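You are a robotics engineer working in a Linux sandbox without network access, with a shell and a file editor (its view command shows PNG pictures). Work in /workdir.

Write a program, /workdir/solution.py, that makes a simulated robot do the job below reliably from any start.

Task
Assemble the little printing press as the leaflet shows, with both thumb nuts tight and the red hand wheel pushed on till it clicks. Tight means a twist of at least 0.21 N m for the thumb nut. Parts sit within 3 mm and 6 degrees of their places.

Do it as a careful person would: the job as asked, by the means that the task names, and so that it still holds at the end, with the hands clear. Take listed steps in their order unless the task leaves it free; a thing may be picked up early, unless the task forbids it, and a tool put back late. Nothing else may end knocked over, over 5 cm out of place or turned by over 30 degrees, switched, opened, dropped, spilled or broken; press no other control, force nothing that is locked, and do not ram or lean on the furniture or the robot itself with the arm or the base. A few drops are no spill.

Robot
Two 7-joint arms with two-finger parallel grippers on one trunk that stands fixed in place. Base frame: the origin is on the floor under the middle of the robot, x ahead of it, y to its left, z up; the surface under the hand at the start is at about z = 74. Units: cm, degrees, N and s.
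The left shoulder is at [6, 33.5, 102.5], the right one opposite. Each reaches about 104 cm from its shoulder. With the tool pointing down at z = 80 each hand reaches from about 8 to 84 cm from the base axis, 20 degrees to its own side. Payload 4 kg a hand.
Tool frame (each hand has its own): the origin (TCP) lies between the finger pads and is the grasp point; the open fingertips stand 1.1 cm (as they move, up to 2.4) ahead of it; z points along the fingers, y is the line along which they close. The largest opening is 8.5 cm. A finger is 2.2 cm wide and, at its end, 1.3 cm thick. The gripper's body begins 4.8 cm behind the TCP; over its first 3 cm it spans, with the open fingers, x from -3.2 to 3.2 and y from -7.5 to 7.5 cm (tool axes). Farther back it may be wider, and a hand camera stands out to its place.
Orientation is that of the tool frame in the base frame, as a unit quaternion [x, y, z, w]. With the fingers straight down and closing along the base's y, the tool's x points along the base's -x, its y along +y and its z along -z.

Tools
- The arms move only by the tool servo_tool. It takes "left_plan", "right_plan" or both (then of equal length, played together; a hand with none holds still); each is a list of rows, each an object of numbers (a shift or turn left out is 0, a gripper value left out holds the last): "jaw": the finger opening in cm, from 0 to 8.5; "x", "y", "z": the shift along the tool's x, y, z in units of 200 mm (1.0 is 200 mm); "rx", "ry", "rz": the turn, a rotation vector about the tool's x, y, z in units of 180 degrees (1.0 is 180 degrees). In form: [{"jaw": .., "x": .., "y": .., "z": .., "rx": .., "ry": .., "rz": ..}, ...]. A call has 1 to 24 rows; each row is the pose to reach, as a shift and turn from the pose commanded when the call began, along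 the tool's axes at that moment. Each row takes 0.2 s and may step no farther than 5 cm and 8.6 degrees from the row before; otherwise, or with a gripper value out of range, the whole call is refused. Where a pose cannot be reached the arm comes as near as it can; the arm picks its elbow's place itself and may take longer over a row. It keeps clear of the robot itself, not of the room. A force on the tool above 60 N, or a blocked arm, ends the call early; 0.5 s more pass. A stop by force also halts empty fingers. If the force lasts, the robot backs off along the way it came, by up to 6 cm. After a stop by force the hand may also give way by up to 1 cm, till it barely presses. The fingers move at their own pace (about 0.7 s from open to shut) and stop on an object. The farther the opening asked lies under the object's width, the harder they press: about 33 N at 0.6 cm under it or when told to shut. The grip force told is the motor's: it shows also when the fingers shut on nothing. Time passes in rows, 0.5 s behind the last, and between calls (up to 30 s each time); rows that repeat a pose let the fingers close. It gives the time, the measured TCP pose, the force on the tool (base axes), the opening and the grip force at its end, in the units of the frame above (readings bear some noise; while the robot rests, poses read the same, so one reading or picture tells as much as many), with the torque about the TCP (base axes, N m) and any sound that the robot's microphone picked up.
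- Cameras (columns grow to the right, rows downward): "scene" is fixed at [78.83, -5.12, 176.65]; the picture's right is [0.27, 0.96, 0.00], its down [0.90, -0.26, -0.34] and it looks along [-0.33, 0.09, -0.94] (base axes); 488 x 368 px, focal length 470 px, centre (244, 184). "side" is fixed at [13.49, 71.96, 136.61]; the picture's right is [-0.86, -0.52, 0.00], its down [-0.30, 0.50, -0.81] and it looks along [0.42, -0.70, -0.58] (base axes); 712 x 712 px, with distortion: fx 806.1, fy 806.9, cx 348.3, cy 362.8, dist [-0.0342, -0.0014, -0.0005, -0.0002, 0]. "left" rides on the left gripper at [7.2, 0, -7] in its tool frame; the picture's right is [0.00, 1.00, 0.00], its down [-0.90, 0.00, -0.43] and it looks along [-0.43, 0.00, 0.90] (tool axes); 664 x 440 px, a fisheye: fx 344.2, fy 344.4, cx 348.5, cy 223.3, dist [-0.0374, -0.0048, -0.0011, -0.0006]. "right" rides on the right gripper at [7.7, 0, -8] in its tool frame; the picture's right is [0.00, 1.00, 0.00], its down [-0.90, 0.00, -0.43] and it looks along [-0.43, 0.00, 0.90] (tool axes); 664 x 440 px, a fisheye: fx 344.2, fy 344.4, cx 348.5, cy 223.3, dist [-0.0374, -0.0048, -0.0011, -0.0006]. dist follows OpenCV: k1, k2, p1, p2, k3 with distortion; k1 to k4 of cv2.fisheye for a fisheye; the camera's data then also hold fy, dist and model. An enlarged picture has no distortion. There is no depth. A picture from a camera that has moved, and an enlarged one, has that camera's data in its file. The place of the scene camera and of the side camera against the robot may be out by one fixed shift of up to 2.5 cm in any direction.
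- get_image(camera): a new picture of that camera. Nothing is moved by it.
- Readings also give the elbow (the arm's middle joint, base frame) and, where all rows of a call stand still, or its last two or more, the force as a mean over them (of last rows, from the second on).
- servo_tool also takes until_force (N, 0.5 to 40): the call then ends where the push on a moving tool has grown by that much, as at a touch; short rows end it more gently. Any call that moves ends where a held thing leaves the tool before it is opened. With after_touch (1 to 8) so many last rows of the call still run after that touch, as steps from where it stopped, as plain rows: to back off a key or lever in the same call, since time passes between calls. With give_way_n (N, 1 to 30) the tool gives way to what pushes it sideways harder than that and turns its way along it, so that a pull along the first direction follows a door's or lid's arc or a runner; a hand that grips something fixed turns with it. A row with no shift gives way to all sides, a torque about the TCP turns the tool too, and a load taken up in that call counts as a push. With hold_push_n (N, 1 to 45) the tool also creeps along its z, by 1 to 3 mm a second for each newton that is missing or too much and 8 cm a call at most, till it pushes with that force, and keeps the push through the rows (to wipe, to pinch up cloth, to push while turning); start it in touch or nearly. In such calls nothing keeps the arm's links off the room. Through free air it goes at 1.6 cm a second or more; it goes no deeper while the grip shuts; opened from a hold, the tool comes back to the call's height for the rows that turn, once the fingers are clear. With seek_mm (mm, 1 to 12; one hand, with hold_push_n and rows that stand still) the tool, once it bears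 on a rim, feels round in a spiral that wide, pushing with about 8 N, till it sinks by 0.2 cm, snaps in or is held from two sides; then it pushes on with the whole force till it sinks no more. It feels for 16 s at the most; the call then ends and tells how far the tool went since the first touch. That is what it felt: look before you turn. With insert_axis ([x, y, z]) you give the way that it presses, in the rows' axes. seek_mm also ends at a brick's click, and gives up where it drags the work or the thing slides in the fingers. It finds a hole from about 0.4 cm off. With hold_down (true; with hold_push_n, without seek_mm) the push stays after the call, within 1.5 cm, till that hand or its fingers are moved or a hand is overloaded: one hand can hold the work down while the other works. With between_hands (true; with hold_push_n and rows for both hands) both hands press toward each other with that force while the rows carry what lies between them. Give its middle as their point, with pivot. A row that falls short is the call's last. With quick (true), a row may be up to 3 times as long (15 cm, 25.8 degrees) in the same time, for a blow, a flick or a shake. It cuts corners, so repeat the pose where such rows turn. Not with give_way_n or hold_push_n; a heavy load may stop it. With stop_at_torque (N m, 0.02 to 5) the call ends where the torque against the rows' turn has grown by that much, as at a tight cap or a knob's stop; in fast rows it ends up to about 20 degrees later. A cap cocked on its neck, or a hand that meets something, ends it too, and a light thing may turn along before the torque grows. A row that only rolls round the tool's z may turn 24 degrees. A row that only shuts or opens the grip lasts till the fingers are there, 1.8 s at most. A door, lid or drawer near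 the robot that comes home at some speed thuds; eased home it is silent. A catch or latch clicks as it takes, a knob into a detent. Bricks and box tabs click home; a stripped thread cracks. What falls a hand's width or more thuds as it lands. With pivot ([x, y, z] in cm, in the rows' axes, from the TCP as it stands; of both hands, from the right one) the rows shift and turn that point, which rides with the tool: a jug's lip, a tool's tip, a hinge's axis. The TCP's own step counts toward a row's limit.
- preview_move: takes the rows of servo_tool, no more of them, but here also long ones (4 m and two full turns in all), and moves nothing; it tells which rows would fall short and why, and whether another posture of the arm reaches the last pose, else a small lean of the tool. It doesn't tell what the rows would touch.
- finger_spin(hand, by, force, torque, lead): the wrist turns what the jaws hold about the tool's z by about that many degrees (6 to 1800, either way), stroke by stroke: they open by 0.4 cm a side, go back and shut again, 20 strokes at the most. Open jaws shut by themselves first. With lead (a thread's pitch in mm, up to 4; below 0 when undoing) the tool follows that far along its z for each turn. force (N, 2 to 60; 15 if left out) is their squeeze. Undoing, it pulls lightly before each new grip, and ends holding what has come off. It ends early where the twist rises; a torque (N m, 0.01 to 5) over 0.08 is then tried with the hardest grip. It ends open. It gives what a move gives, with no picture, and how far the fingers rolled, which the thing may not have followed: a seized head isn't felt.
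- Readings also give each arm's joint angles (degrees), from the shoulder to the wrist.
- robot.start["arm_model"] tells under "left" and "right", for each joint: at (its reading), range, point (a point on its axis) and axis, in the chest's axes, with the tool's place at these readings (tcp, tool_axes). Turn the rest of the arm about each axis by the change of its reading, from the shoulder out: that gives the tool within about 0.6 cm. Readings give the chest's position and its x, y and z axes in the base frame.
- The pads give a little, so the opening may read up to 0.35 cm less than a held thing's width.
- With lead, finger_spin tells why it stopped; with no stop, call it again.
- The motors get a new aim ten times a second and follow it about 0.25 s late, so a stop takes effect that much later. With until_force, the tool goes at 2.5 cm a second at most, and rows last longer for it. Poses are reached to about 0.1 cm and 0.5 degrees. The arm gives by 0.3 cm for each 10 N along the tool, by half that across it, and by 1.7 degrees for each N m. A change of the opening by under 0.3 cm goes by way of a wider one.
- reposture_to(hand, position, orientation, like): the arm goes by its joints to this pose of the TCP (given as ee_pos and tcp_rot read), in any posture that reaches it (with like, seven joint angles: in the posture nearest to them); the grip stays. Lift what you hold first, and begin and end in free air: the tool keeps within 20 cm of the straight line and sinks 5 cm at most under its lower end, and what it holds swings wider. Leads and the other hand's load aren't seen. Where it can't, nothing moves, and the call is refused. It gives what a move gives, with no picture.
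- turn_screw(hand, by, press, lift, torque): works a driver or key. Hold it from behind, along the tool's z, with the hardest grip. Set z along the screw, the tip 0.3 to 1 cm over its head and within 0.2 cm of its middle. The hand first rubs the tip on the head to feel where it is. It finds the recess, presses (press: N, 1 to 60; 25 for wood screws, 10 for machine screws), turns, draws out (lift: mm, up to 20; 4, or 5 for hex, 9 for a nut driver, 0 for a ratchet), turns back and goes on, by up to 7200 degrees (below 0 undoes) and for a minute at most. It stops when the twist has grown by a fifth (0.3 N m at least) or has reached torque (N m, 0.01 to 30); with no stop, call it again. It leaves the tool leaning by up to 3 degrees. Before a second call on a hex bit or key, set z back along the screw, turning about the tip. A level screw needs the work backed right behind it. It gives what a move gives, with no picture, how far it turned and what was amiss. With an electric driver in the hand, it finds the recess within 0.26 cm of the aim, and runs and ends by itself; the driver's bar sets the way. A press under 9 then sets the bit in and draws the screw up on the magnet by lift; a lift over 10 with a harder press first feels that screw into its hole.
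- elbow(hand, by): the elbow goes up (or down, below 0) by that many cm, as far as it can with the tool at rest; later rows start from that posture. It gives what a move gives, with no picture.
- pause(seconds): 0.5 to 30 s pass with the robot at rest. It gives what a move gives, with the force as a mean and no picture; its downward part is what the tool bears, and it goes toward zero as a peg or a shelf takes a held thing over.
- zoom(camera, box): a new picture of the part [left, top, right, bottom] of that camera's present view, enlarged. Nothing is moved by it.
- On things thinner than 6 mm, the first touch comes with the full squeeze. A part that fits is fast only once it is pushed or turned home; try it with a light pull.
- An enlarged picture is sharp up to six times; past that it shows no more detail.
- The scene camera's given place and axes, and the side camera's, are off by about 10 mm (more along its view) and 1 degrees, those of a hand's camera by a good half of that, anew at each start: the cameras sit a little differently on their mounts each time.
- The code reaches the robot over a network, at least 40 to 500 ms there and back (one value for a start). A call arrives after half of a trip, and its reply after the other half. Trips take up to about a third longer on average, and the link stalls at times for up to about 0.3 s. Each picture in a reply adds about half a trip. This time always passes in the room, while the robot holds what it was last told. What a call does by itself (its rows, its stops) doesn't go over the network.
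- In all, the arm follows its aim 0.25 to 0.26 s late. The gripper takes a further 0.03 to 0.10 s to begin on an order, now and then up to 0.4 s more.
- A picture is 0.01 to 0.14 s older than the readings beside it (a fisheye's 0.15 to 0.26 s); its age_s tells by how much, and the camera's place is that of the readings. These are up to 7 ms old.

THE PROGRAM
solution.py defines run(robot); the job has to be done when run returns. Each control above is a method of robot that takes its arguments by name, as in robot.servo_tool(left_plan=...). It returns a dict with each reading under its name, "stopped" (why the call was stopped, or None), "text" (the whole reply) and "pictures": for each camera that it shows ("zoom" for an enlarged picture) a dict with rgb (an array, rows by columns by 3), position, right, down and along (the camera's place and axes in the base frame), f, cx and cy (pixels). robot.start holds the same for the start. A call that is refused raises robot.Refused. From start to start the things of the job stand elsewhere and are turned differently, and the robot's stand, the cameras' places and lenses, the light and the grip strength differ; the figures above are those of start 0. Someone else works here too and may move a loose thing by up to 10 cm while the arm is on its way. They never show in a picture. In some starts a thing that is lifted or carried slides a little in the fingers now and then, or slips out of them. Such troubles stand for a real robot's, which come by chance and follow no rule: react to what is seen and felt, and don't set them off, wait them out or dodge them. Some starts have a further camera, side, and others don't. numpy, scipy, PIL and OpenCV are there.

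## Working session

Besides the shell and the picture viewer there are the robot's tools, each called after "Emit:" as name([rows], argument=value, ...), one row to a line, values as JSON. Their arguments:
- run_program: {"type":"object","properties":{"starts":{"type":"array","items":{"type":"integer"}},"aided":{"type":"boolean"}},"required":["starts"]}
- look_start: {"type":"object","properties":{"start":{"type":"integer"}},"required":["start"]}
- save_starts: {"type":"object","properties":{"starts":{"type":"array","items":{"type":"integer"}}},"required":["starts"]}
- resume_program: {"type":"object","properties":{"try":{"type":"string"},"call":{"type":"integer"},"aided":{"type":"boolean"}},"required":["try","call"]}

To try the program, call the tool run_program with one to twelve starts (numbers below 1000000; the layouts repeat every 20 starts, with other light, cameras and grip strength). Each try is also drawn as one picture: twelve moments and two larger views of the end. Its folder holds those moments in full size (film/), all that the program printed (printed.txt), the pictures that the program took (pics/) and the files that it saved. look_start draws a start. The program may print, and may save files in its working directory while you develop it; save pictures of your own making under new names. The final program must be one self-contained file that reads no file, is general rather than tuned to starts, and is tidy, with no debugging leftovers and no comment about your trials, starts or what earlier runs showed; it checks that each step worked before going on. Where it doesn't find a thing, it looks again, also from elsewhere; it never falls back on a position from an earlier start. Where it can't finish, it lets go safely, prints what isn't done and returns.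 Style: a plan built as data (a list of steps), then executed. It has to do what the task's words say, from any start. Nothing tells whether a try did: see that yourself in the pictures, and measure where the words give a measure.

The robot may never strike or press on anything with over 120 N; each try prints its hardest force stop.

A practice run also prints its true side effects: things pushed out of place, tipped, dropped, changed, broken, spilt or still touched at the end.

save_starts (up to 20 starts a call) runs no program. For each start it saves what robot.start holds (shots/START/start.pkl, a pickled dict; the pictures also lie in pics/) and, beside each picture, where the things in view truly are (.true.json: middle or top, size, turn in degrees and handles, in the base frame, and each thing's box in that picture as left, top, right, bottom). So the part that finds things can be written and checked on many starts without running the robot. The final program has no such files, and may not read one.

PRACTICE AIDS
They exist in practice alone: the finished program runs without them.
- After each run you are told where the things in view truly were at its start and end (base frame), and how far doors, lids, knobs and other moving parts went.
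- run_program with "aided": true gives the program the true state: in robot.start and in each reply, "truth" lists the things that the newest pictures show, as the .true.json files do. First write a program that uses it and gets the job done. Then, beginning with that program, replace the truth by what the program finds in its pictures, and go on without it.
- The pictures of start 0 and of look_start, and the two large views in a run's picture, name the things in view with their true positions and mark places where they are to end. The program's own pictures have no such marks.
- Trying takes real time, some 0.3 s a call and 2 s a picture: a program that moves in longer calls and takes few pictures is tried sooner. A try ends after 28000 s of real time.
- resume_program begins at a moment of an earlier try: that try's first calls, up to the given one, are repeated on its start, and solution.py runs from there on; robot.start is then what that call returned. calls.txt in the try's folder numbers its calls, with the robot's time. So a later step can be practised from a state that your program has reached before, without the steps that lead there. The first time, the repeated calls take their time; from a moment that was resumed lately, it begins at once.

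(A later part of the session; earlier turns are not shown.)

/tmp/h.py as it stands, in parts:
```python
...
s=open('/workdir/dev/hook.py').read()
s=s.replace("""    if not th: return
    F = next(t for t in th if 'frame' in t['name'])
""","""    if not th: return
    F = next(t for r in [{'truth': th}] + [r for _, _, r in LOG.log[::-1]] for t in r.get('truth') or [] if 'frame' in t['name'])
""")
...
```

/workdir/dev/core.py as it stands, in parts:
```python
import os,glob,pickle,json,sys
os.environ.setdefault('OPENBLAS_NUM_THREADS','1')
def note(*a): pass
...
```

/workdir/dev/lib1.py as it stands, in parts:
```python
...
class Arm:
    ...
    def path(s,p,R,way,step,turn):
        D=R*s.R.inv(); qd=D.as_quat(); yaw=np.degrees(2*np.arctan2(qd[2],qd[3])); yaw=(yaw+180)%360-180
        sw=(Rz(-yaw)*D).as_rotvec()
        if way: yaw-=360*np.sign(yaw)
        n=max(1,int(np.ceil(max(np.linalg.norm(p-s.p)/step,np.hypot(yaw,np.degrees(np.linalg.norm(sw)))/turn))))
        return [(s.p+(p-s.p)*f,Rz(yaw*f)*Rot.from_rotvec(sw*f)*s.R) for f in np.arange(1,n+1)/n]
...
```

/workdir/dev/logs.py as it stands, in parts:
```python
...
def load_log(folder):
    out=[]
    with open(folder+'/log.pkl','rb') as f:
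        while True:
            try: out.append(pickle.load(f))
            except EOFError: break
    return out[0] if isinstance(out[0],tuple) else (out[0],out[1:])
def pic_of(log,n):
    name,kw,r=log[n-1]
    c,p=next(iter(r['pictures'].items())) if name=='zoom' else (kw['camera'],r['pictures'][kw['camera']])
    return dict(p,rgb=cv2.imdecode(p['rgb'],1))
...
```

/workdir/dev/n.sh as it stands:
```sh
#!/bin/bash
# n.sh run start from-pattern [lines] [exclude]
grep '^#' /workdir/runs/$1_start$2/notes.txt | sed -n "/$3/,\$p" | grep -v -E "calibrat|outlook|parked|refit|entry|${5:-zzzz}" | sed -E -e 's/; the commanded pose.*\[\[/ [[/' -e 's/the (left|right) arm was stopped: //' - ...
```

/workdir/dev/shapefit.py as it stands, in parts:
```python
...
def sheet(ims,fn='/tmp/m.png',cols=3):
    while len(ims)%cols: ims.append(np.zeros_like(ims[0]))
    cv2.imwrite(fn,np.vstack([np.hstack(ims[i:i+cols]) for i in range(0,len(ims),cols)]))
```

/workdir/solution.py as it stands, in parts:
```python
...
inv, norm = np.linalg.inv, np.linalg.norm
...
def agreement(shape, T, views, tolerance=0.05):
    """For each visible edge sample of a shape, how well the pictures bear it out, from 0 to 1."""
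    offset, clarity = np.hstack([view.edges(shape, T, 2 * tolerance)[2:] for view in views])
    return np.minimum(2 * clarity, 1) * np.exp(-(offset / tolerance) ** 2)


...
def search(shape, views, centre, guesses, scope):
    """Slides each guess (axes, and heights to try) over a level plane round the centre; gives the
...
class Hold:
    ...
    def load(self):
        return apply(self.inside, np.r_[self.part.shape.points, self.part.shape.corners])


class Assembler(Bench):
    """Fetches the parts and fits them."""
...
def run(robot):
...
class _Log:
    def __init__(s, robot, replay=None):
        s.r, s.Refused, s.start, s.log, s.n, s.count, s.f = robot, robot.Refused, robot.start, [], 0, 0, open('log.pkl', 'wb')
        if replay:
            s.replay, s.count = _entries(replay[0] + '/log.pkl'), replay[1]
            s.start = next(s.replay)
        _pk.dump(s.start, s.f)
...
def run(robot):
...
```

```bash
cd /workdir; cat > /tmp/a.py <<'E'
exec(open('/workdir/dev/logs.py').read())
np.set_printoptions(precision=2,suppress=True,linewidth=200)
f='runs/020_start221'
st,log=load_log(f)
for n in list(range(292,306))+list(range(327,335)):
    name,kw,r=log[n-1]
    print(n,name,{k:(len(v) if 'plan' in k else v) for k,v in kw.items()}, r.get('t'), r.get('right_ee_pos'), r.get('right_ft_force'), r.get('right_torque'), r.get('right_joint angles'), r.get('right_elbow'), (r.get('stopped') or '')[:40])
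print(log[297][1])
print(log[297][2]['text'])
E
python /tmp/a.py; grep -n -E "refit|frame found" runs/020_start221/notes.txt | tail -8; tail -12 runs/020_start221/notes.txt | cut -c1-250; ls runs/020_start221 runs/020_start221/film
```

```text
292 servo_tool {'right_plan': 1} 468.7 [51.35, -12.13, 78.01] [-0.4, -0.4, 0.3] [-0.02, 0.0, 0.0] [24.3, 43.5, -0.5, 96.5, 0.7, 38.6, -66.6] [32.65, -21.6, 132.89] 
293 servo_tool {'right_plan': 6, 'until_force': 12} 470.5 [51.38, -12.18, 81.06] [-0.7, 1.0, -0.8] [0.0, 0.03, 0.02] [24.3, 40.3, -0.4, 95.5, 0.6, 42.7, -66.4] [31.07, -22.14, 134.52] 
294 pause {'seconds': 0.5} 471.6 [51.35, -12.2, 81.01] [0.6, 0.4, -0.4] [-0.03, -0.03, -0.04] [24.3, 40.4, -0.4, 95.5, 0.6, 42.7, -66.4] [31.37, -22.36, 134.08] 
295 zoom {'camera': 'right', 'box': [284, 209, 432, 357]} None None None None None None 
296 servo_tool {'right_plan': 1} 472.9 [51.37, -12.19, 81.32] [0.6, 0.1, -0.4] [0.01, -0.04, -0.02] [24.3, 40.1, -0.4, 95.4, 0.5, 43.1, -66.4] [30.97, -22.12, 134.58] 
297 servo_tool {'right_plan': 7} 475.2 [44.43, -10.05, 91.11] [0.4, 0.6, 0.6] [0.0, 0.03, 0.02] [39.2, 26.8, 13.1, 98.6, -8.2, 55.3, -112.3] [21.35, -21.6, 139.7] 
298 servo_tool {'right_plan': 5, 'until_force': 8} 477.1 [44.4, -9.98, 89.36] [-0.1, 0.5, 0.1] [-0.01, 0.0, -0.03] [38.2, 28.0, 11.1, 100.3, -7.2, 51.9, -113.4] [22.17, -21.15, 139.6] stopped in row 5 (right hand): the force
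299 pause {'seconds': 1} 478.7 [44.4, -9.98, 89.36] [0.4, 0.3, 1.0] [0.0, -0.01, 0.0] [38.2, 28.0, 11.1, 100.3, -7.2, 51.9, -113.4] [22.17, -21.15, 139.6] 
300 servo_tool {'right_plan': 1} 479.7 [44.41, -9.97, 91.08] [0.0, -0.1, -0.6] [-0.02, 0.03, 0.0] [38.4, 26.6, 11.4, 98.8, -6.8, 54.8, -113.8] [21.2, -21.8, 140.18] 
301 servo_tool {'right_plan': 5, 'until_force': 8} 481.7 [44.43, -10.01, 89.36] [-1.1, -0.5, 0.6] [0.04, -0.02, 0.02] [38.1, 28.0, 11.2, 100.3, -7.4, 51.9, -113.1] [22.03, -21.1, 139.93] stopped in row 5 (right hand): the force
302 pause {'seconds': 1} 483.3 [44.43, -10.01, 89.38] [0.8, 0.0, 1.6] [-0.01, -0.04, -0.03] [38.4, 28.2, 11.4, 99.9, -7.1, 52.5, -113.5] [21.95, -21.01, 139.54] 
303 servo_tool {'right_plan': 1} 486.3 [44.52, -10.0, 91.08] [-0.1, -1.1, -0.3] [-0.04, -0.01, -0.01] [38.6, 26.9, 11.7, 98.3, -6.7, 55.4, -113.8] [21.4, -21.81, 139.88] 
304 servo_tool {'right_plan': 4} 487.7 [54.24, -9.93, 85.46] [0.6, 0.3, -1.4] [-0.01, -0.02, 0.05] [31.5, 41.1, 11.1, 83.9, -9.6, 56.1, -107.0] [29.68, -18.95, 134.02] 
305 servo_tool {'right_plan': 11, 'until_force': 8} 490.5 [54.32, -10.12, 80.13] [-0.3, 0.0, 0.1] [-0.02, 0.0, 0.02] [31.0, 45.6, 10.5, 86.5, -10.8, 48.9, -105.7] [31.98, -17.89, 131.79] 
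327 zoom {'camera': 'right', 'box': [285, 214, 431, 360]} None None None None None None 
328 servo_tool {'right_plan': 2} 519.5 [54.37, -10.21, 85.67] [0.1, -0.4, 0.0] [0.03, 0.0, -0.03] [30.7, 41.1, 11.1, 83.4, -10.4, 56.8, -106.4] [30.07, -19.09, 134.06] 
329 servo_tool {'right_plan': 4} 520.9 [44.37, -10.22, 91.01] [-0.1, -0.3, 0.1] [0.0, 0.01, 0.0] [37.5, 26.3, 11.8, 99.6, -8.7, 54.2, -111.5] [20.91, -22.01, 140.11] 
330 servo_tool {'right_plan': 5, 'until_force': 8} 522.8 [44.49, -10.05, 89.33] [-0.9, -0.2, 1.0] [0.01, 0.01, 0.01] [37.1, 27.5, 11.4, 101.3, -9.6, 50.7, -110.7] [21.8, -21.58, 139.66] stopped in row 5 (right hand): the force
331 pause {'seconds': 1} 524.4 [44.52, -10.05, 89.35] [0.9, 0.5, 0.7] [-0.02, -0.05, 0.0] [36.9, 27.9, 11.3, 100.5, -9.7, 51.7, -110.6] [22.43, -21.44, 139.85] 
332 servo_tool {'right_plan': 1} 525.4 [44.45, -10.08, 91.32] [0.1, 0.0, -1.0] [-0.02, 0.0, 0.0] [37.2, 26.2, 11.7, 99.0, -9.2, 55.0, -111.1] [21.15, -22.12, 139.76] 
333 servo_tool {'right_plan': 5, 'until_force': 8} 527.2 [44.46, -10.15, 89.34] [0.3, -0.7, 0.5] [-0.04, 0.0, 0.0] [36.9, 27.9, 11.5, 100.7, -9.8, 51.7, -110.5] [22.02, -21.3, 139.74] stopped in row 5 (right hand): the force
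334 pause {'seconds': 1} 528.8 [44.46, -10.14, 89.34] [-1.1, -1.3, -0.3] [0.01, 0.01, -0.04] [36.9, 27.9, 11.5, 100.7, -9.8, 51.7, -110.5] [22.02, -21.3, 139.74] 
{'right_plan': [{'x': -7.637999124545657e-05, 'y': -7.472352390145432e-05, 'z': 0.022129762816075527, 'rx': 0.0001619478608629445, 'ry': 0.0003932213270123729, 'rz': -0.00014375176982706826}, {'x': -0.00015275998249100197, 'y': -0.0001494470478032639, 'z': 0.044259525632151055, 'rx': 0.0003240719036844693, 'ry': 0.0007863689781142619, 'rz': -0.00028750646420658076}, {'x': -0.00022913997373645855, 'y': -0.0002241705717050735, 'z': 0.06638928844822659, 'rx': 0.00048637211392900544, 'ry': 0.0011794429132295067, 'rz': -0.00043126395539058775}, {'x': -0.00030551996498200394, 'y': -0.0002988940956065278, 'z': 0.08851905126430211, 'rx': 0.0006488484770609441, 'ry': 0.0015724430922818464, 'rz': -0.0005750241156309502}, {'x': -0.0003818999562276382, 'y': -0.0003736176195083374, 'z': 0.11064881408037693, 'rx': 0.0008115009785446186, 'ry': 0.00196536947519487, 'rz': -0.00071878681717925}], 'until_force': 8}
t: 477.1
left_ee_pos: [33.99, 47.98, 111.98]
left_tcp_rot: [1.0, 0.001, 0.001, 0.001]
left_ft_force: [0.3, 0.5, -0.4]
left_torque: [-0.02, -0.02, 0.04]
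left_finger_gap: 0.0
left_grip_force: 25.4
left_joint angles: [-23.9, 0.3, 4.7, 92.6, -0.1, 87.0, 28.5]
left_elbow: [5.77, 33.63, 144.41]
right_ee_pos: [44.4, -9.98, 89.36]
right_tcp_rot: [0.71, -0.704, -0.003, -0.005]
right_ft_force: [-0.1, 0.5, 0.1]
right_torque: [-0.01, 0.0, -0.03]
right_finger_gap: 2.08
right_grip_force: 31.0
right_joint angles: [38.2, 28.0, 11.1, 100.3, -7.2, 51.9, -113.4]
right_elbow: [22.17, -21.15, 139.6]
right joints allow a turn about the tool's z of: [110.0, -350.0]
chest position: [0.02, 0.01, 102.48]
chest axes: [[1.0, 0.0, 0.0], [0.0, 1.0, 0.0], [0.0, 0.0, 1.0]]
stopped in row 5 (right hand): the force on the tool changed by as much as was asked; the commanded pose now lies on the row's line, as far along as the tool got
30:#75 134s refit [-0.01 0.02 0] 0.03 0.76
34:#99 164s refit [0.02 -0 0] -0.15 0.71
45:#127 216s refit [-0.04 -0.03 0] 0.15 0.73
49:#151 239s refit [0.03 0.02 0] -0.01 0.81
70:#204 337s refit [-0.04 -0 -0] 0.15 0.74
74:#224 356s refit [0.02 0.02 -0] 0.17 0.79
85:#254 409s refit [-0.02 -0.03 -0] -0.09 0.82
89:#271 430s refit [0.03 0.02 0] 0.02 0.8
#432 667s SETBACK the right arm was stopped: stopped in row 5 (right hand): the force on the tool changed by as much as was asked; the commanded pose now lies on the row's line, as far along as the tool got [[44.42 -10.19 89.35]]
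#435 672s SETBACK the right arm was stopped: stopped in row 5 (right hand): the force on the tool changed by as much as was asked; the commanded pose now lies on the row's line, as far along as the tool got [[44.44 -10.23 89.35]]
#440 686s laid [52.29 -9.96 75.39] 0.56 [0 0.05 -0.05] 2.1
#451 695s examined bearing [52.29 -9.96 75.39] [52.33 -9.98 75.45] -179.59 0.89 0.79 right [47.9 58.6 23.3 50.7 -5.4 82.9 -122.3]
#451 695s grasps 30 [3.57 3.57 6.37 6.37 6.78 6.78 7.23 7.23]
#451 695s grasp right [52.36 -10 78.03] 90.41 0.89 2.1 3.5 True 3.57
#455 703s again [-0.02 -0 -0.04] 0.77
#458 708s shut [0 -0.02 -0.02] 2.12 [0.8 0.5 0.9]
#461 711s in hand [-0.06 0 2.6] moved [-0.05 0 -0] [-0.07 1.68 0.2] 0.83 2.12
#464 716s SETBACK the right arm was stopped: stopped in row 5 (right hand): the force on the tool changed by as much as was asked; the commanded pose now lies on the row's line, as far along as the tool got [[44.39 -10.19 89.3]]
#469 730s laid [54.33 -9.9 75.42] 0.47 [0.05 0.1 -0.01] 2.05
#473 742s parked right [33.99 -47.98 112.03] [-14.7 0.1 13.8 92.7 0 87.1 28.6]
runs/020_start221:
calls.txt
film
film.png
log.pkl
notes.txt
pics
printed.txt
solution.py

runs/020_start221/film:
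00_0s.png
01_46s.png
02_75s.png
03_103s.png
04_156s.png
05_204s.png
06_267s.png
07_337s.png
08_445s.png
09_615s.png
10_686s.png
11_742s.png
```

```bash
cd /workdir; cat > /tmp/a.py <<'E'
exec(open('/workdir/dev/logs.py').read())
np.set_printoptions(precision=2,suppress=True,linewidth=200)
f='runs/020_start221'
st,log=load_log(f)
ims=[];lab=[]
for n in range(262,296):
    name,kw,r=log[n-1]
    fs=r.get('right_ft_force')
    print(n,name,{k:(len(v) if 'plan' in k else v) for k,v in kw.items()}, r.get('t'), r.get('right_ee_pos'), r.get('right_tcp_rot'), fs,r.get('heard'), (r.get('stopped') or '')[:40])
    if name in('get_image',):
        ims.append(np.ascontiguousarray(pic_of(log,n)['rgb'][:,:,::-1])); lab.append(n)
sheet(ims,cols=2,size=660,labels=lab)
E
python /tmp/a.py; cat runs/020_start221/printed.txt | tail -30 | cut -c1-200
```

```text
262 servo_tool {'right_plan': 1} 423.5 [40.25, -10.02, 83.89] [0.002, 1.0, 0.002, -0.004] [0.1, 0.5, -0.7] None 
263 servo_tool {'right_plan': 4} 424.9 [40.24, -9.98, 86.89] [0.002, 1.0, 0.002, -0.003] [0.2, 0.0, -0.7] None 
264 servo_tool {'right_plan': 3} 426.4 [40.12, -9.78, 98.3] [0.002, 1.0, 0.0, 0.002] [-0.6, -0.3, -0.7] None 
265 pause {'seconds': 0.5} 427.5 [40.13, -9.77, 98.27] [0.002, 1.0, 0.0, 0.002] [-0.7, -0.1, 0.9] None 
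266 zoom {'camera': 'right', 'box': [235, 57, 469, 291]} None None None None None 
267 get_image {'camera': 'right'} None None None None None 
268 servo_tool {'right_plan': 3} 429.3 [50.54, -15.15, 96.31] [0.002, 0.989, -0.001, -0.15] [0.2, -0.2, -0.8] None 
269 pause {'seconds': 0.5} 430.4 [50.51, -15.13, 96.34] [0.001, 0.989, -0.001, -0.15] [0.8, 0.2, 0.6] None 
270 zoom {'camera': 'right', 'box': [311, 0, 545, 234]} None None None None None 
271 get_image {'camera': 'right'} None None None None None 
272 servo_tool {'right_plan': 4} 437.2 [50.61, -15.26, 112.09] [0.001, 0.988, 0.002, -0.151] [0.0, -0.1, -0.2] None 
273 reposture_to {'hand': 'right', 'position': [34, -48, 112], 'orientation': [1, 0, 0, 0], 'like': [-25, 0, 0, 90, 0, 85, 25]} 444.1 [33.98, -48.02, 112.01] [1.0, -0.001, -0.002, 0.0] [0.1, 0.1, -0.4] None 
274 pause {'seconds': 0.5} 445.1 [33.99, -48.0, 112.02] [1.0, 0.0, -0.002, 0.0] [-0.5, 0.7, -0.8] None 
275 get_image {'camera': 'scene'} None None None None None 
276 servo_tool {'right_plan': 11} 448.9 [48.91, -17.26, 87.41] [0.999, -0.001, 0.043, 0.003] [0.9, 0.4, -0.9] None 
277 pause {'seconds': 0.5} 450.0 [48.9, -17.34, 87.48] [0.999, -0.001, 0.044, 0.001] [1.0, -0.9, -0.2] None 
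278 zoom {'camera': 'right', 'box': [209, 111, 341, 243]} None None None None None 
279 get_image {'camera': 'right'} None None None None None 
280 servo_tool {'right_plan': 7} 452.6 [46.6, -11.05, 89.31] [0.922, 0.384, 0.041, -0.016] [0.1, -0.7, -0.7] None 
281 servo_tool {'right_plan': 1} 453.4 [46.56, -10.98, 87.44] [0.924, 0.379, 0.041, -0.018] [0.9, 0.2, -0.6] None 
282 pause {'seconds': 0.5} 454.5 [46.54, -10.98, 87.47] [0.924, 0.379, 0.041, -0.017] [-0.1, 0.4, -0.8] None 
283 zoom {'camera': 'right', 'box': [361, 112, 493, 244]} None None None None None 
284 get_image {'camera': 'right'} None None None None None 
285 servo_tool {'right_plan': 1} 458.7 [46.04, -10.12, 88.07] [0.923, 0.383, 0.041, -0.024] [-7.4, 10.3, 4.0] None 
286 servo_tool {'right_plan': 12} 461.8 [51.75, -13.17, 84.37] [0.934, -0.357, 0.009, -0.004] [0.1, -0.3, -0.1] None 
287 servo_tool {'right_plan': 1} 462.6 [51.35, -12.21, 82.03] [0.935, -0.353, 0.006, -0.013] [-0.3, 0.1, -0.3] None 
288 pause {'seconds': 0.5} 463.7 [51.3, -12.25, 82.0] [0.935, -0.353, 0.006, -0.014] [-0.4, -0.9, -0.3] None 
289 zoom {'camera': 'right', 'box': [305, 180, 413, 288]} None None None None None 
290 servo_tool {'right_plan': 6, 'until_force': 5} 465.8 [51.39, -12.27, 79.17] [0.935, -0.353, 0.009, -0.008] [-0.4, 0.1, 0.1] None 
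291 servo_tool {'right_plan': 5, 'until_force': 5} 467.4 [51.36, -12.11, 78.04] [0.935, -0.353, 0.009, -0.008] [-0.7, -0.5, 0.1] None 
292 servo_tool {'right_plan': 1} 468.7 [51.35, -12.13, 78.01] [0.935, -0.353, 0.009, -0.008] [-0.4, -0.4, 0.3] None 
293 servo_tool {'right_plan': 6, 'until_force': 12} 470.5 [51.38, -12.18, 81.06] [0.935, -0.353, 0.01, -0.008] [-0.7, 1.0, -0.8] None 
294 pause {'seconds': 0.5} 471.6 [51.35, -12.2, 81.01] [0.935, -0.353, 0.009, -0.007] [0.6, 0.4, -0.4] None 
295 zoom {'camera': 'right', 'box': [284, 209, 432, 357]} None None None None None 
set the fern block in the bed: the left arm was stopped: stopped in row 6 (left hand): the held thing left the tool; the commanded pose is now the measured one
slide the far bearing in: the right arm was stopped: stopped in row 5 (right hand): the force on the tool changed by as much as was asked; the commanded pose now lies on the row's line, as far along a
slide the far bearing in: the right arm was stopped: stopped in row 5 (right hand): the force on the tool changed by as much as was asked; the commanded pose now lies on the row's line, as far along a
slide the far bearing in: the right arm was stopped: stopped in row 5 (right hand): the force on the tool changed by as much as was asked; the commanded pose now lies on the row's line, as far along a
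slide the far bearing in: the right arm was stopped: stopped in row 5 (right hand): the force on the tool changed by as much as was asked; the commanded pose now lies on the row's line, as far along a
slide the far bearing in: the right arm was stopped: stopped in row 5 (right hand): the force on the tool changed by as much as was asked; the commanded pose now lies on the row's line, as far along a
slide the far bearing in: the right arm was stopped: stopped in row 5 (right hand): the force on the tool changed by as much as was asked; the commanded pose now lies on the row's line, as far along a
slide the far bearing in: the right arm was stopped: stopped in row 5 (right hand): the force on the tool changed by as much as was asked; the commanded pose now lies on the row's line, as far along a
slide the far bearing in: the right arm was stopped: stopped in row 5 (right hand): the force on the tool changed by as much as was asked; the commanded pose now lies on the row's line, as far along a
slide the far bearing in: the right arm was stopped: stopped in row 5 (right hand): the force on the tool changed by as much as was asked; the commanded pose now lies on the row's line, as far along a
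slide the far bearing in: the right arm was stopped: stopped in row 5 (right hand): the force on the tool changed by as much as was asked; the commanded pose now lies on the row's line, as far along a
slide the far bearing in: the right arm was stopped: stopped in row 5 (right hand): the force on the tool changed by as much as was asked; the commanded pose now lies on the row's line, as far along a
Giving up: it did not work in several tries
Not done: slide the far bearing in; slide the near bearing in; set the top plate on the studs; screw the far thumb nut tight; screw the near thumb nut tight; push the hand wheel on; see that the bed h
calls 473 real 1228 cpu 99
peak MB 336
```

View /tmp/m.png

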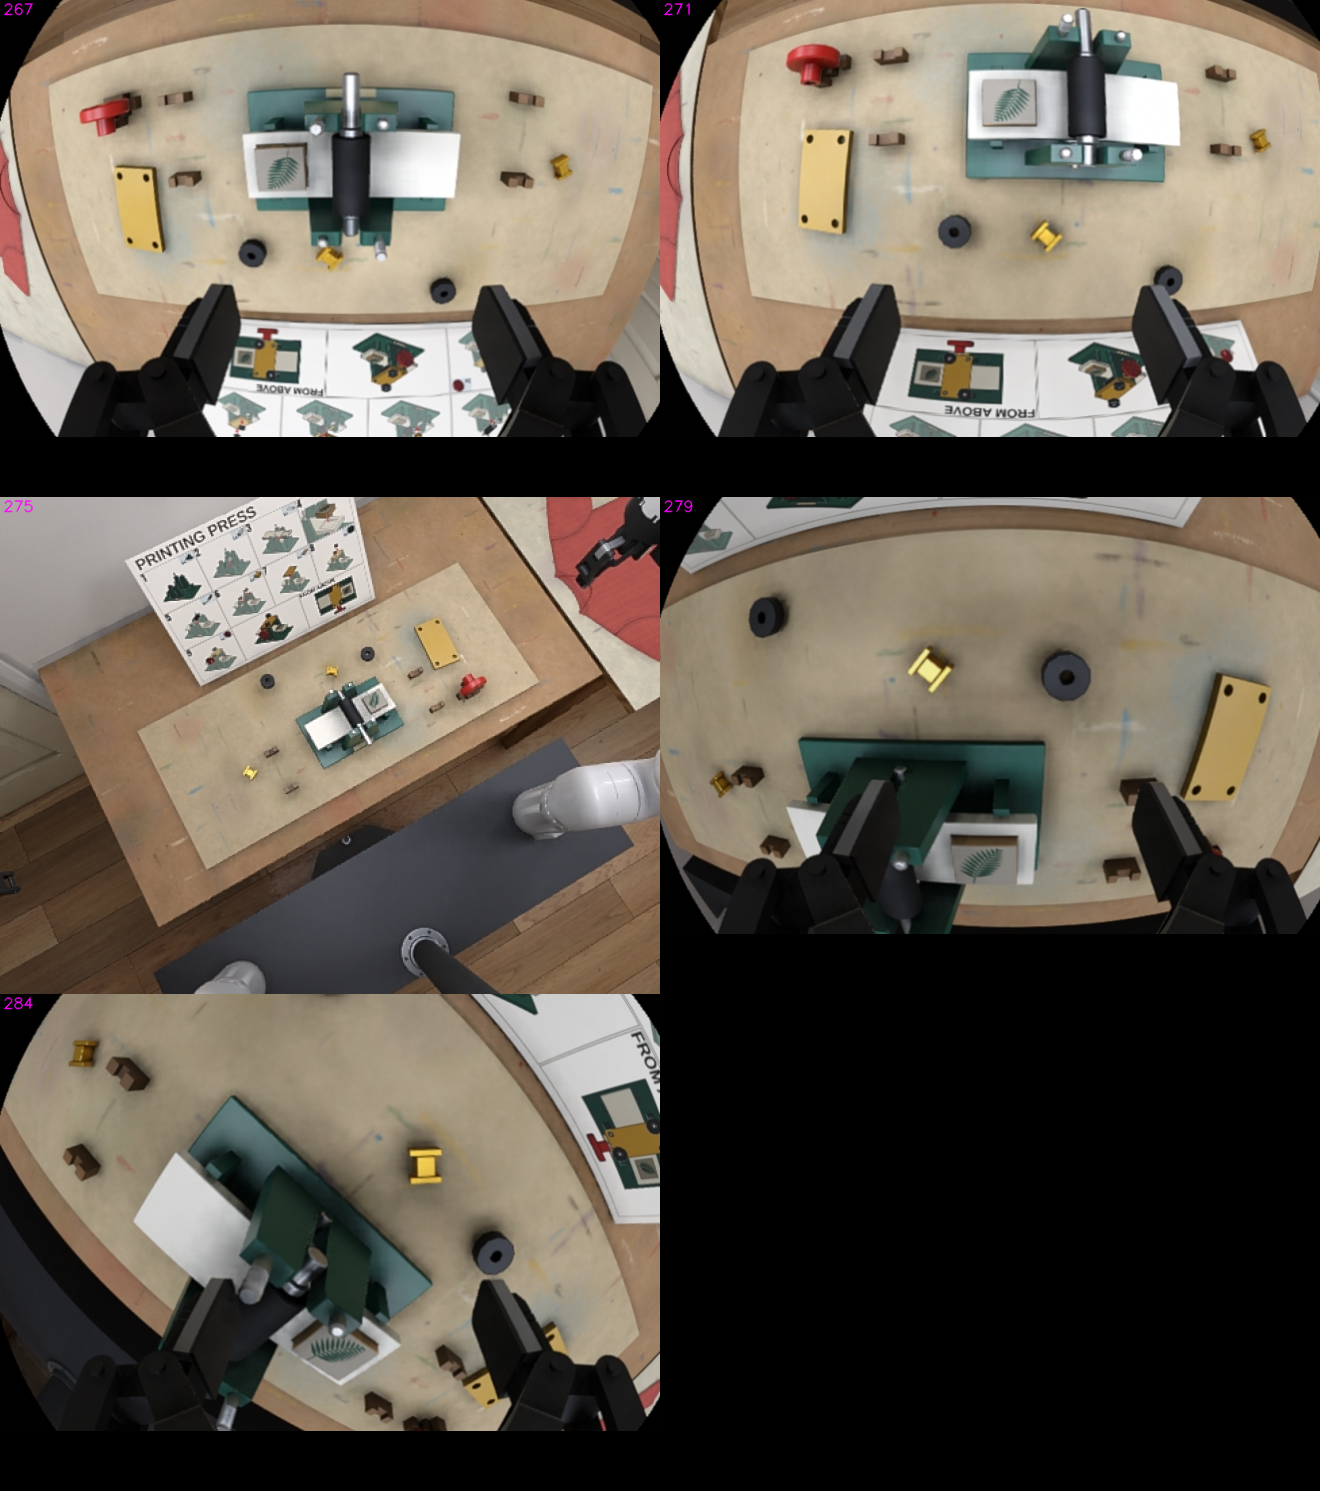

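```bash
cd /workdir; dev/n.sh 020 218 "STEP set the fern" 40; echo; dev/n.sh 020 216 "STEP set the fern" 45
```

```text
#144 247s STEP set the fern block in the bed
#156 270s examined fern block [58.44 17.04 75.97] [58.09 16.89 75.34] -42.61 2.19 0.75 left
#156 270s grasps 43 [1.18 1.18 2.68 2.68 4.02 4.02 5.52 5.52]
#156 270s grasp left [58.18 16.89 77.65] -42.61 2.19 4 5.4 True 1.18
#160 280s again [0.02 -0.02 0.02] 0.85
#163 286s shut [-0.05 -0.04 0.01] 3.99 [0.1 -0.1 -0.8]
#166 290s in hand [-0.02 -0.01 2.32] moved [-0.06 -0.01 0.03] [-0.29 0.47 -0.2] 0.9 3.99
#171 303s in hand [-0.18 -0.03 2.54] moved [-0.16 -0.03 0.23] [0.15 -2.36 -0.11] 0.84 3.99
#177 312s fed 4 0.12 [0.07 0.01 0.12] [-0.3 0.7 0.7] None
#178 314s fed 8 0.11 [0.03 -0.1 0.11] [0.6 0.9 8.2] None
#179 331s t: 330.8
#179 331s fed 0 -0.33 [0 -0 -0.33] [1.1 2.3 7.5] None
#183 334s centred [-0.05 -0.04 0.02] [0 0.7 6.6]
#193 344s confirm fern block [-0.14 -0.33 -0.02] 0.66 0.77
#201 355s frame found 1.5 [0 0.03 0] 0.07 0.78
#201 355s SETBACK the fern block does not sit in its place [[48.33 9.36 93.49]]
#212 374s examined fern block [50.38 -5.91 79.86] [50.22 -6.26 81.38] 0.31 20.91 0.54 right
#220 392s examined fern block [50.22 -6.26 81.38] [50.2 -5.6 80.92] -89.37 5.7 0.59 right
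#228 408s examined fern block [50.2 -5.6 80.92] [50.05 -6.72 81.41] 0.49 12.2 0.53 right
#232 428s   change [50.34 -1.86 80.72] 1117
#232 428s   change [58.14 17.04 75.47] 685
#240 437s examined fern block [50.34 -1.86 80.72] [50.07 -4.57 79.05] 91.1 88.12 0.57 right
#248 465s examined fern block [50.07 -4.57 79.05] [50.24 -5.67 80.56] -20.71 174.47 0.59 right
#256 482s examined fern block [50.24 -5.67 80.56] [50.14 -6.11 80.53] 0.12 9.43 0.54 right
#266 506s examined fern block [58.14 17.04 75.47] [54.96 17.23 76.77] 74.68 90.26 0.27 left
#274 524s examined fern block [53.34 33.54 75.97] [53.65 35.48 77.36] -31.14 102.59 0.26 left

#207 458s STEP set the fern block in the bed
#219 483s examined fern block [53.71 51.89 75.85] [53.69 51.44 75.21] -13.88 1.65 0.79 left
#219 483s grasps 44 [0.64 0.64 1.14 1.14 3.48 3.48 3.98 3.98]
#219 483s grasp left [53.76 51.42 77.56] -103.88 1.65 3.6 5 True 0.64
#226 496s again [-0 -0 0.02] 0.78
#229 503s shut [-0.03 -0.02 0.02] 3.58 [0.6 0.4 0.1]
#232 507s in hand [-0.02 0 2.34] moved [-0.05 0 0.01] [-1.03 0.59 0.24] 0.87 3.58
#236 515s in hand [-0.12 -0.01 2.58] moved [-0.1 -0.02 0.25] [0.22 -2.78 -0.41] 0.8 3.58
#243 526s fed 4 0.18 [-0.02 0.03 0.18] [-0.8 -0.6 0.4] None
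#244 528s fed 8 0.17 [0 0.01 0.17] [0.3 0.4 1.3] None
#245 540s t: 539.6
#245 540s fed 0 -0.2 [0 -0 -0.2] [-1 0.3 1.9] None
#246 541s centred [0.01 -0.03 0.02] [-1.6 -1.5 0.8]
#256 552s confirm fern block [0.15 0.37 -0] 1.5 0.45
#264 563s frame found 1.5 [-0 -0.01 -0] 0.02 0.84
#264 563s SETBACK the fern block does not sit in its place [[38.73 12.72 95.29]]
#273 578s examined fern block [44.99 8.58 79.89] [45.01 8.79 80.03] 0.41 0.77 0.77 left
#273 578s grasps 36 [0.06 0.06 1.06 1.06 2.9 2.9 3.9 3.9]
#273 578s grasp left [45.02 8.82 82.38] -89.59 0.77 3.6 5 True 0.06
#277 586s again [0 0 -0.01] 0.81
#280 593s shut [-0.03 0.02 -0.01] 3.61 [-2 -1 0.5]
#283 596s in hand [-0.01 -0 2.39] moved [-0.04 -0 0.03] [0.06 0.69 0.31] 0.79 3.61
#288 605s in hand [-0.04 -0.01 2.41] moved [-0.03 -0.01 0.02] [0.2 0.28 0.2] 0.81 3.61
#295 616s fed 4 0.38 [-0.02 0.05 0.38] [0 -0.4 -0.2] None
#296 618s fed 8 0.4 [0.03 0 0.4] [-0.6 0.6 0.9] None
#297 630s t: 629.6
#297 630s fed 0 -0.05 [0 -0 -0.05] [0.6 -0.1 0.7] None
#300 633s centred [0.02 -0.05 0.04] [2.5 0.1 -0.9]
#311 646s confirm fern block [-0.12 0.41 -0.01] 0.91 0.69
#319 657s frame found 1.5 [-0.01 -0.01 -0] -0.02 0.82
#319 657s SETBACK the fern block does not sit in its place [[38.91 12.74 95.45]]
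#328 671s examined fern block [44.67 8.7 80.05] [44.7 8.83 80.03] 0.45 0.94 0.84 left
#328 671s grasps 36 [0.08 0.08 1.08 1.08 2.92 2.92 3.92 3.92]
#328 671s grasp left [44.73 8.86 82.38] -89.55 0.94 3.6 5 True 0.08
#334 681s again [-0 0.01 -0] 0.83
#337 688s shut [-0.03 -0.02 -0.05] 3.61 [1.5 -0.2 0.7]
#340 691s in hand [-0.05 -0 2.41] moved [-0.09 -0 0.02] [-0.39 0.4 0.31] 0.82 3.61
#345 698s in hand [-0.08 -0.01 2.43] moved [-0.02 -0.01 0.01] [0.17 0.5 0.09] 0.81 3.61
#348 704s fed 4 0.39 [0 0.02 0.39] [-0.9 0.4 -0.6] None
#349 706s fed 8 0.39 [0.01 0.02 0.39] [-0.1 0.3 0.1] None
#350 723s t: 723.4
#350 723s fed 0 -0.12 [0 -0 -0.12] [-0.4 -3.1 7] None
#354 728s centred [-0.05 0.12 0.04] [0.5 1 7]
#365 741s confirm fern block [-0.1 0.6 0.01] 0.76 0.6
#373 754s frame found 1.5 [-0 -0.02 -0] -0.02 0.83
```

```bash
cd /workdir; cat > /tmp/a.py <<'E'
exec(open('/workdir/dev/logs.py').read())
np.set_printoptions(precision=2,suppress=True,linewidth=200)
ims=[];lab=[]
for f,ns in (('runs/020_start218',(166,171,189,192)),('runs/020_start216',(232,236,283,288))):
    st,log=load_log(f)
    for n in ns:
        if log[n-1][0]!='zoom': n=next(k for k in range(n,0,-1) if log[k-1][0]=='zoom')
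        ims.append(np.ascontiguousarray(pic_of(log,n)['rgb'][:,:,::-1])); lab.append(n); print(ims[-1].shape, pic_of(log,n)['f'])
sheet(ims,cols=4,size=450,labels=lab)
E
python /tmp/a.py
```

```text
(664, 664, 3) 989.5
(664, 664, 3) 513.4
(664, 664, 3) 956.4
(664, 664, 3) 826.6
(664, 664, 3) 930.0
(664, 664, 3) 487.4
(664, 664, 3) 942.5
(664, 664, 3) 487.4
```

View /tmp/m.png

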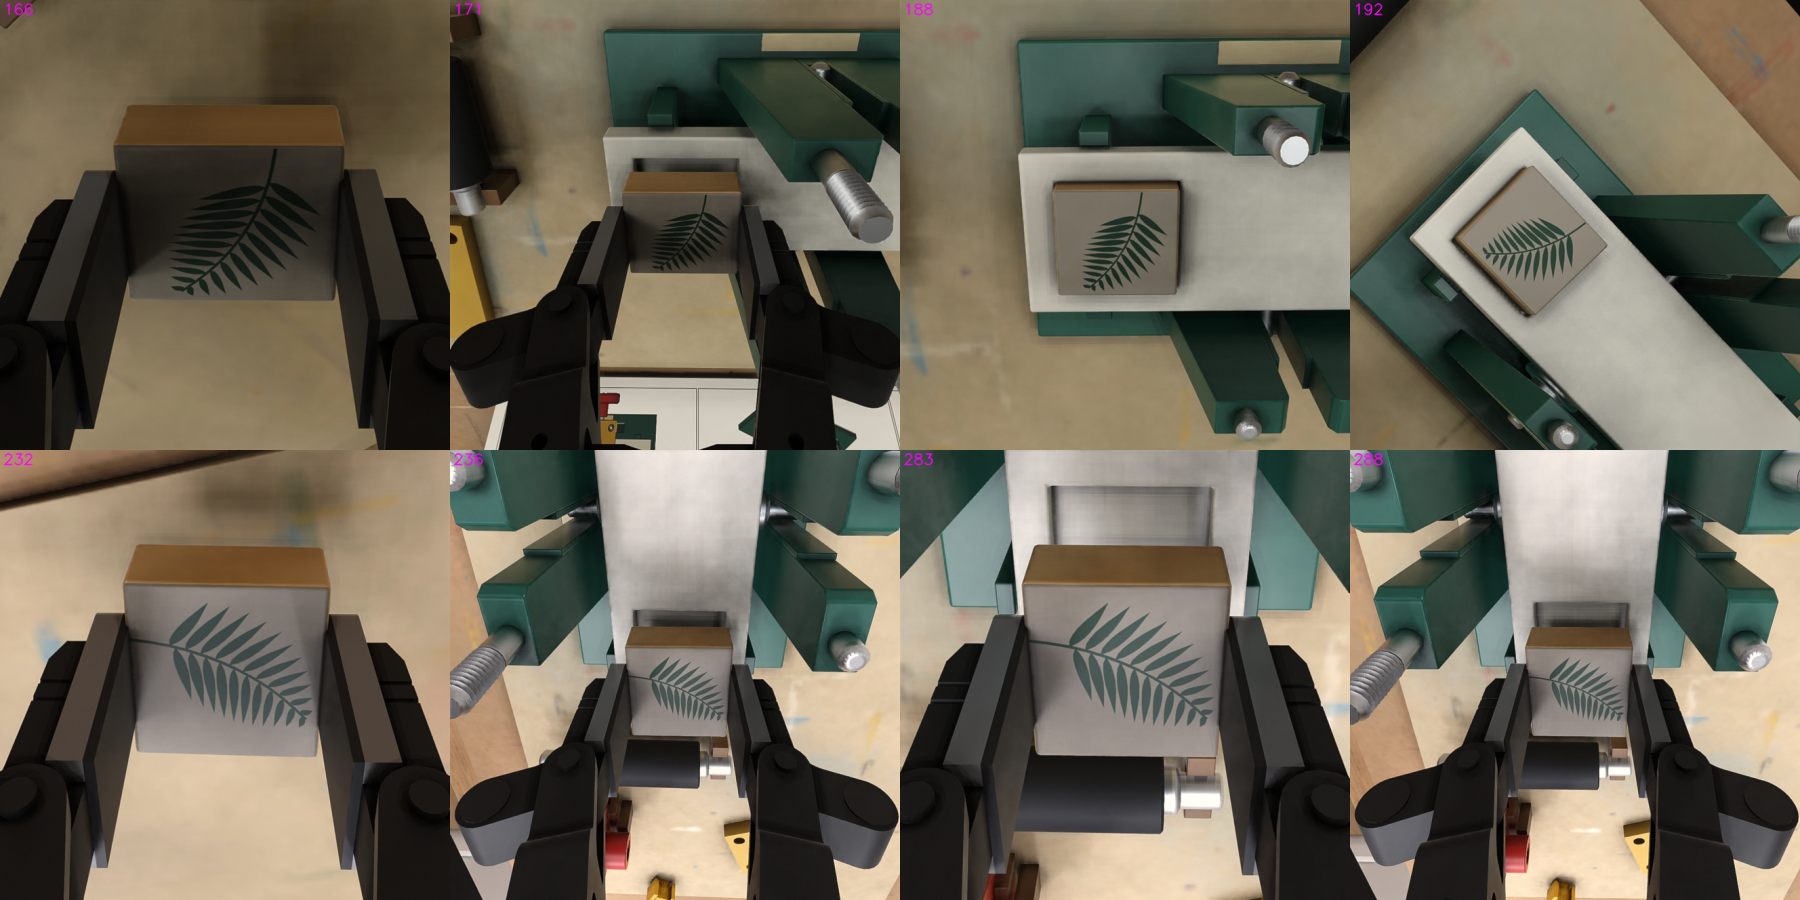

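```bash
cd /workdir; mkdir -p /tmp/hand; cat > dev/dump_hand.py <<'E'
"""Replays a logged run with its own program and dumps every in-hand measurement."""
import os,sys,pickle
os.environ['OPENBLAS_NUM_THREADS']='1'
folder=os.path.abspath(sys.argv[1]); tag=os.path.basename(folder)
src=open(folder+'/solution.py').read().split('REPLAY=')[0]
def note(*a): pass
exec(compile(src,'sol','exec'))
cv2.setNumThreads(1)
def entries(fn):
    with open(fn,'rb') as f:
        while True:
            try: yield pickle.load(f)
            except EOFError: return
class R:
    class Refused(Exception): pass
    def __init__(s): s.it=entries(folder+'/log.pkl'); s.start=next(s.it); s.n=0; s.peek=None
    def __getattr__(s,name):
        def call(**kw):
            e=s.peek or next(s.it); s.peek=None
            if e[0]!=name:
                s.peek=e; s.miss=s.__dict__.get('miss',0)+1
                if s.miss>6: raise StopIteration
                raise s.Refused('x')
            s.n+=1; p=e[2]
            return dict(p,pictures={c:dict(q,rgb=cv2.imdecode(q['rgb'],1)) for c,q in p['pictures'].items()})
        return call
out=[]; r=R(); _m=Assembler.measure_hold
def m(self,radius=0.0):
    h=self.hold; prior=h.inside.copy(); v=_m(self,radius)
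    out.append(dict(tag=tag,n=r.n,part=h.part.name,prior=prior,post=h.inside.copy(),width=h.width,gap=h.arm.gap,radius=radius,tool=v.tool,mount=h.arm.mount.copy(),hold=id(h),
       pic=dict(v.picture,rgb=cv2.imencode('.png',v.picture['rgb'])[1])))
    return v
Assembler.measure_hold=m
try: run(r)
except BaseException as e: print(tag,'ended',repr(e),r.n)
pickle.dump(out,open(f'/tmp/hand/{tag}.pkl','wb')); print(tag,len(out),r.n)
E
(ls -d runs/020_* runs/017_* | xargs -P2 -n1 timeout 900 python dev/dump_hand.py > /tmp/hand/log.txt 2>&1 &) ; grep -h "in hand" runs/0{13,14,17,20}_*/notes.txt | wc -l
python - <<'E'
import glob,re,numpy as np
for f in sorted(glob.glob('/workdir/runs/0[12][0-9]_*/notes.txt')):
    if f.split('/')[-2][:3] not in('014','017','020'): continue
    step=''
    for l in open(f):
        if ' STEP ' in l: step=l.split('STEP')[1].strip()[:28]
        m=re.search(r'#(\d+).*in hand \[(.*?)\] moved \[(.*?)\] \[(.*?)\] (\S+)',l)
        if m:
            d=np.array(m[3].split(),float); a=np.array(m[4].split(),float)
            if np.linalg.norm(d)>0.17 or np.linalg.norm(a)>4: print(f.split('/')[-2],m[1],step,d,a,m[5])
E
```

```text
972
014_start181 241 slide the far bearing in [-0.04 -0.07  0.29] [ 0.    6.76 -0.28] 0.54
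014_start181 275 slide the far bearing in [-0.13 -0.01  0.08] [-0.52  4.92 -0.43] 0.69
014_start181 304 slide the far bearing in [-0.16 -0.    0.07] [-0.64 -2.13 -0.38] 0.75
014_start181 384 slide the far bearing in [-0.4  0.   0.3] [ 0.01 -6.99 -0.01] 0.15
014_start181 409 slide the far bearing in [-0.13 -0.01  0.28] [ 0.2  -1.85 -0.23] 0.51
014_start181 436 slide the far bearing in [ 0.06 -0.01  0.03] [ 0.58  5.27 -0.16] 0.8
014_start182 300 slide the far bearing in [-0.16  0.02  0.25] [0.2  1.38 0.31] 0.8
014_start183 610 screw the far thumb nut tigh [-0.07  0.    0.37] [ 0.09  0.61 -0.37] 0.8
014_start184 115 lay the bed on the steel rol [ 0.38 -0.2   0.01] [-0.16 -4.25 -0.45] 0.59
014_start185 351 slide the far bearing in [-0.02 -0.01  0.29] [ 0.2   2.14 -0.5 ] 0.79
014_start185 586 screw the far thumb nut tigh [-0.01  0.   -0.  ] [-0.03  4.06  0.12] 0.78
014_start185 672 screw the near thumb nut tig [-0.05  0.01  0.08] [ 0.42  4.41 -0.1 ] 0.76
014_start186 487 screw the far thumb nut tigh [-0.11  0.01  0.25] [-0.62 -0.66  0.09] 0.75
014_start186 596 screw the near thumb nut tig [ 0.    0.02 -0.  ] [ 8.35  6.01 -0.42] 0.42
014_start187 328 slide the far bearing in [-0.21 -0.05  0.25] [-3.04 -1.99  3.77] 0.72
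014_start187 580 screw the far thumb nut tigh [-0.13 -0.06  0.28] [ 7.5   2.81 -0.27] 0.79
014_start188 114 lay the bed on the steel rol [0.41 0.06 0.3 ] [ -0.1  -14.61   0.28] 0.54
014_start188 273 slide the far bearing in [0.04 0.02 0.02] [ 0.58  6.11 -0.41] 0.82
014_start189 162 set the fern block in the be [-0.06  0.    0.36] [-0.42 -2.61  0.32] 0.76
014_start189 426 slide the near bearing in [-0.4   0.09 -0.  ] [-0.31  7.88  0.86] 0.31
014_start189 487 slide the near bearing in [ 0.78 -0.03 -0.  ] [-0.02  0.5  -0.15] 0.17
014_start189 696 screw the far thumb nut tigh [-0.01 -0.   -0.  ] [-8.04  0.28  0.08] 0.35
014_start189 724 screw the far thumb nut tigh [-0.1  -0.03  0.06] [-0.35  4.56 -0.06] 0.8
014_start189 820 screw the near thumb nut tig [-0.14  0.01  0.27] [-0.09  2.2   0.14] 0.81
014_start189 900 push the hand wheel on [0.   0.01 0.  ] [ 6.96 -0.81 -2.73] 0.24
014_start191 774 push the hand wheel on [ 0.3  -0.13 -0.02] [-3.28  2.79 -2.82] 0.38
017_start200 151 set the fern block in the be [0.04 0.06 0.03] [-6.    0.69 -0.67] 0.74
017_start202 154 set the fern block in the be [-0.08  0.06 -0.01] [-5.85 -0.95 -0.11] 0.83
017_start202 235 slide the far bearing in [ 0.04  0.04 -0.03] [ 0.08 24.38 -0.59] 0.67
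017_start202 261 slide the far bearing in [-0.19 -0.01  0.25] [-0.56  3.1   0.2 ] 0.75
017_start203 92 lay the steel roller in the  [-0.01 -0.    0.28] [ 0.   -1.04 -0.01] 0.78
017_start203 136 lay the bed on the steel rol [ 0.05 -0.02  0.3 ] [-0.2   2.91  0.15] 0.78
017_start203 392 set the top plate on the stu [-0.01 -0.    0.62] [-0.22 22.6   0.2 ] 0.21
017_start206 156 set the fern block in the be [-0.15 -0.01  0.24] [ 0.01 -2.06 -0.15] 0.82
017_start208 158 set the fern block in the be [-0.12  0.07  0.08] [-7.21 -2.77 -1.13] 0.76
017_start208 366 set the top plate on the stu [ 0.   -0.   -0.08] [  0.48 -13.05   0.35] 0.84
017_start208 410 screw the far thumb nut tigh [-0.13  0.01  0.27] [-0.04  2.24  0.07] 0.8
017_start210 115 lay the bed on the steel rol [ 1.3  -0.03  0.  ] [-0.59 -1.44 -0.85] 0.53
017_start210 322 slide the near bearing in [0.04 0.01 0.31] [ 0.04  0.25 -0.57] 0.79
020_start213 325 slide the far bearing in [-0.28  0.    0.24] [-0.19  0.54 -0.16] 0.78
020_start215 158 lay the bed on the steel rol [-0.01  0.04  0.5 ] [-0.03  4.29 -0.33] 0.79
020_start216 125 lay the bed on the steel rol [ 0.19 -0.11 -1.81] [ -0.12 -19.34   1.71] 0.64
020_start216 236 set the fern block in the be [-0.1  -0.02  0.25] [ 0.22 -2.78 -0.41] 0.8
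020_start216 975 set the top plate on the stu [-0.02  0.01  0.29] [-0.06 -4.6   0.08] 0.88
020_start216 1085 screw the near thumb nut tig [-0.18  0.02 -0.03] [-0.16  2.39  0.18] 0.81
020_start218 171 set the fern block in the be [-0.16 -0.03  0.23] [ 0.15 -2.36 -0.11] 0.84
020_start219 328 slide the near bearing in [-0.16 -0.01  0.26] [ 0.37  2.31 -0.56] 0.75
020_start223 176 set the fern block in the be [-0.    0.01  0.33] [ 0.36 -2.08 -0.04] 0.78
020_start223 269 slide the far bearing in [-0.12 -0.04 -0.02] [ 5.33 -6.65  2.11] 0.66
020_start223 439 screw the far thumb nut tigh [-0.22 -0.01  0.04] [ 0.48  2.56 -0.26] 0.77
```

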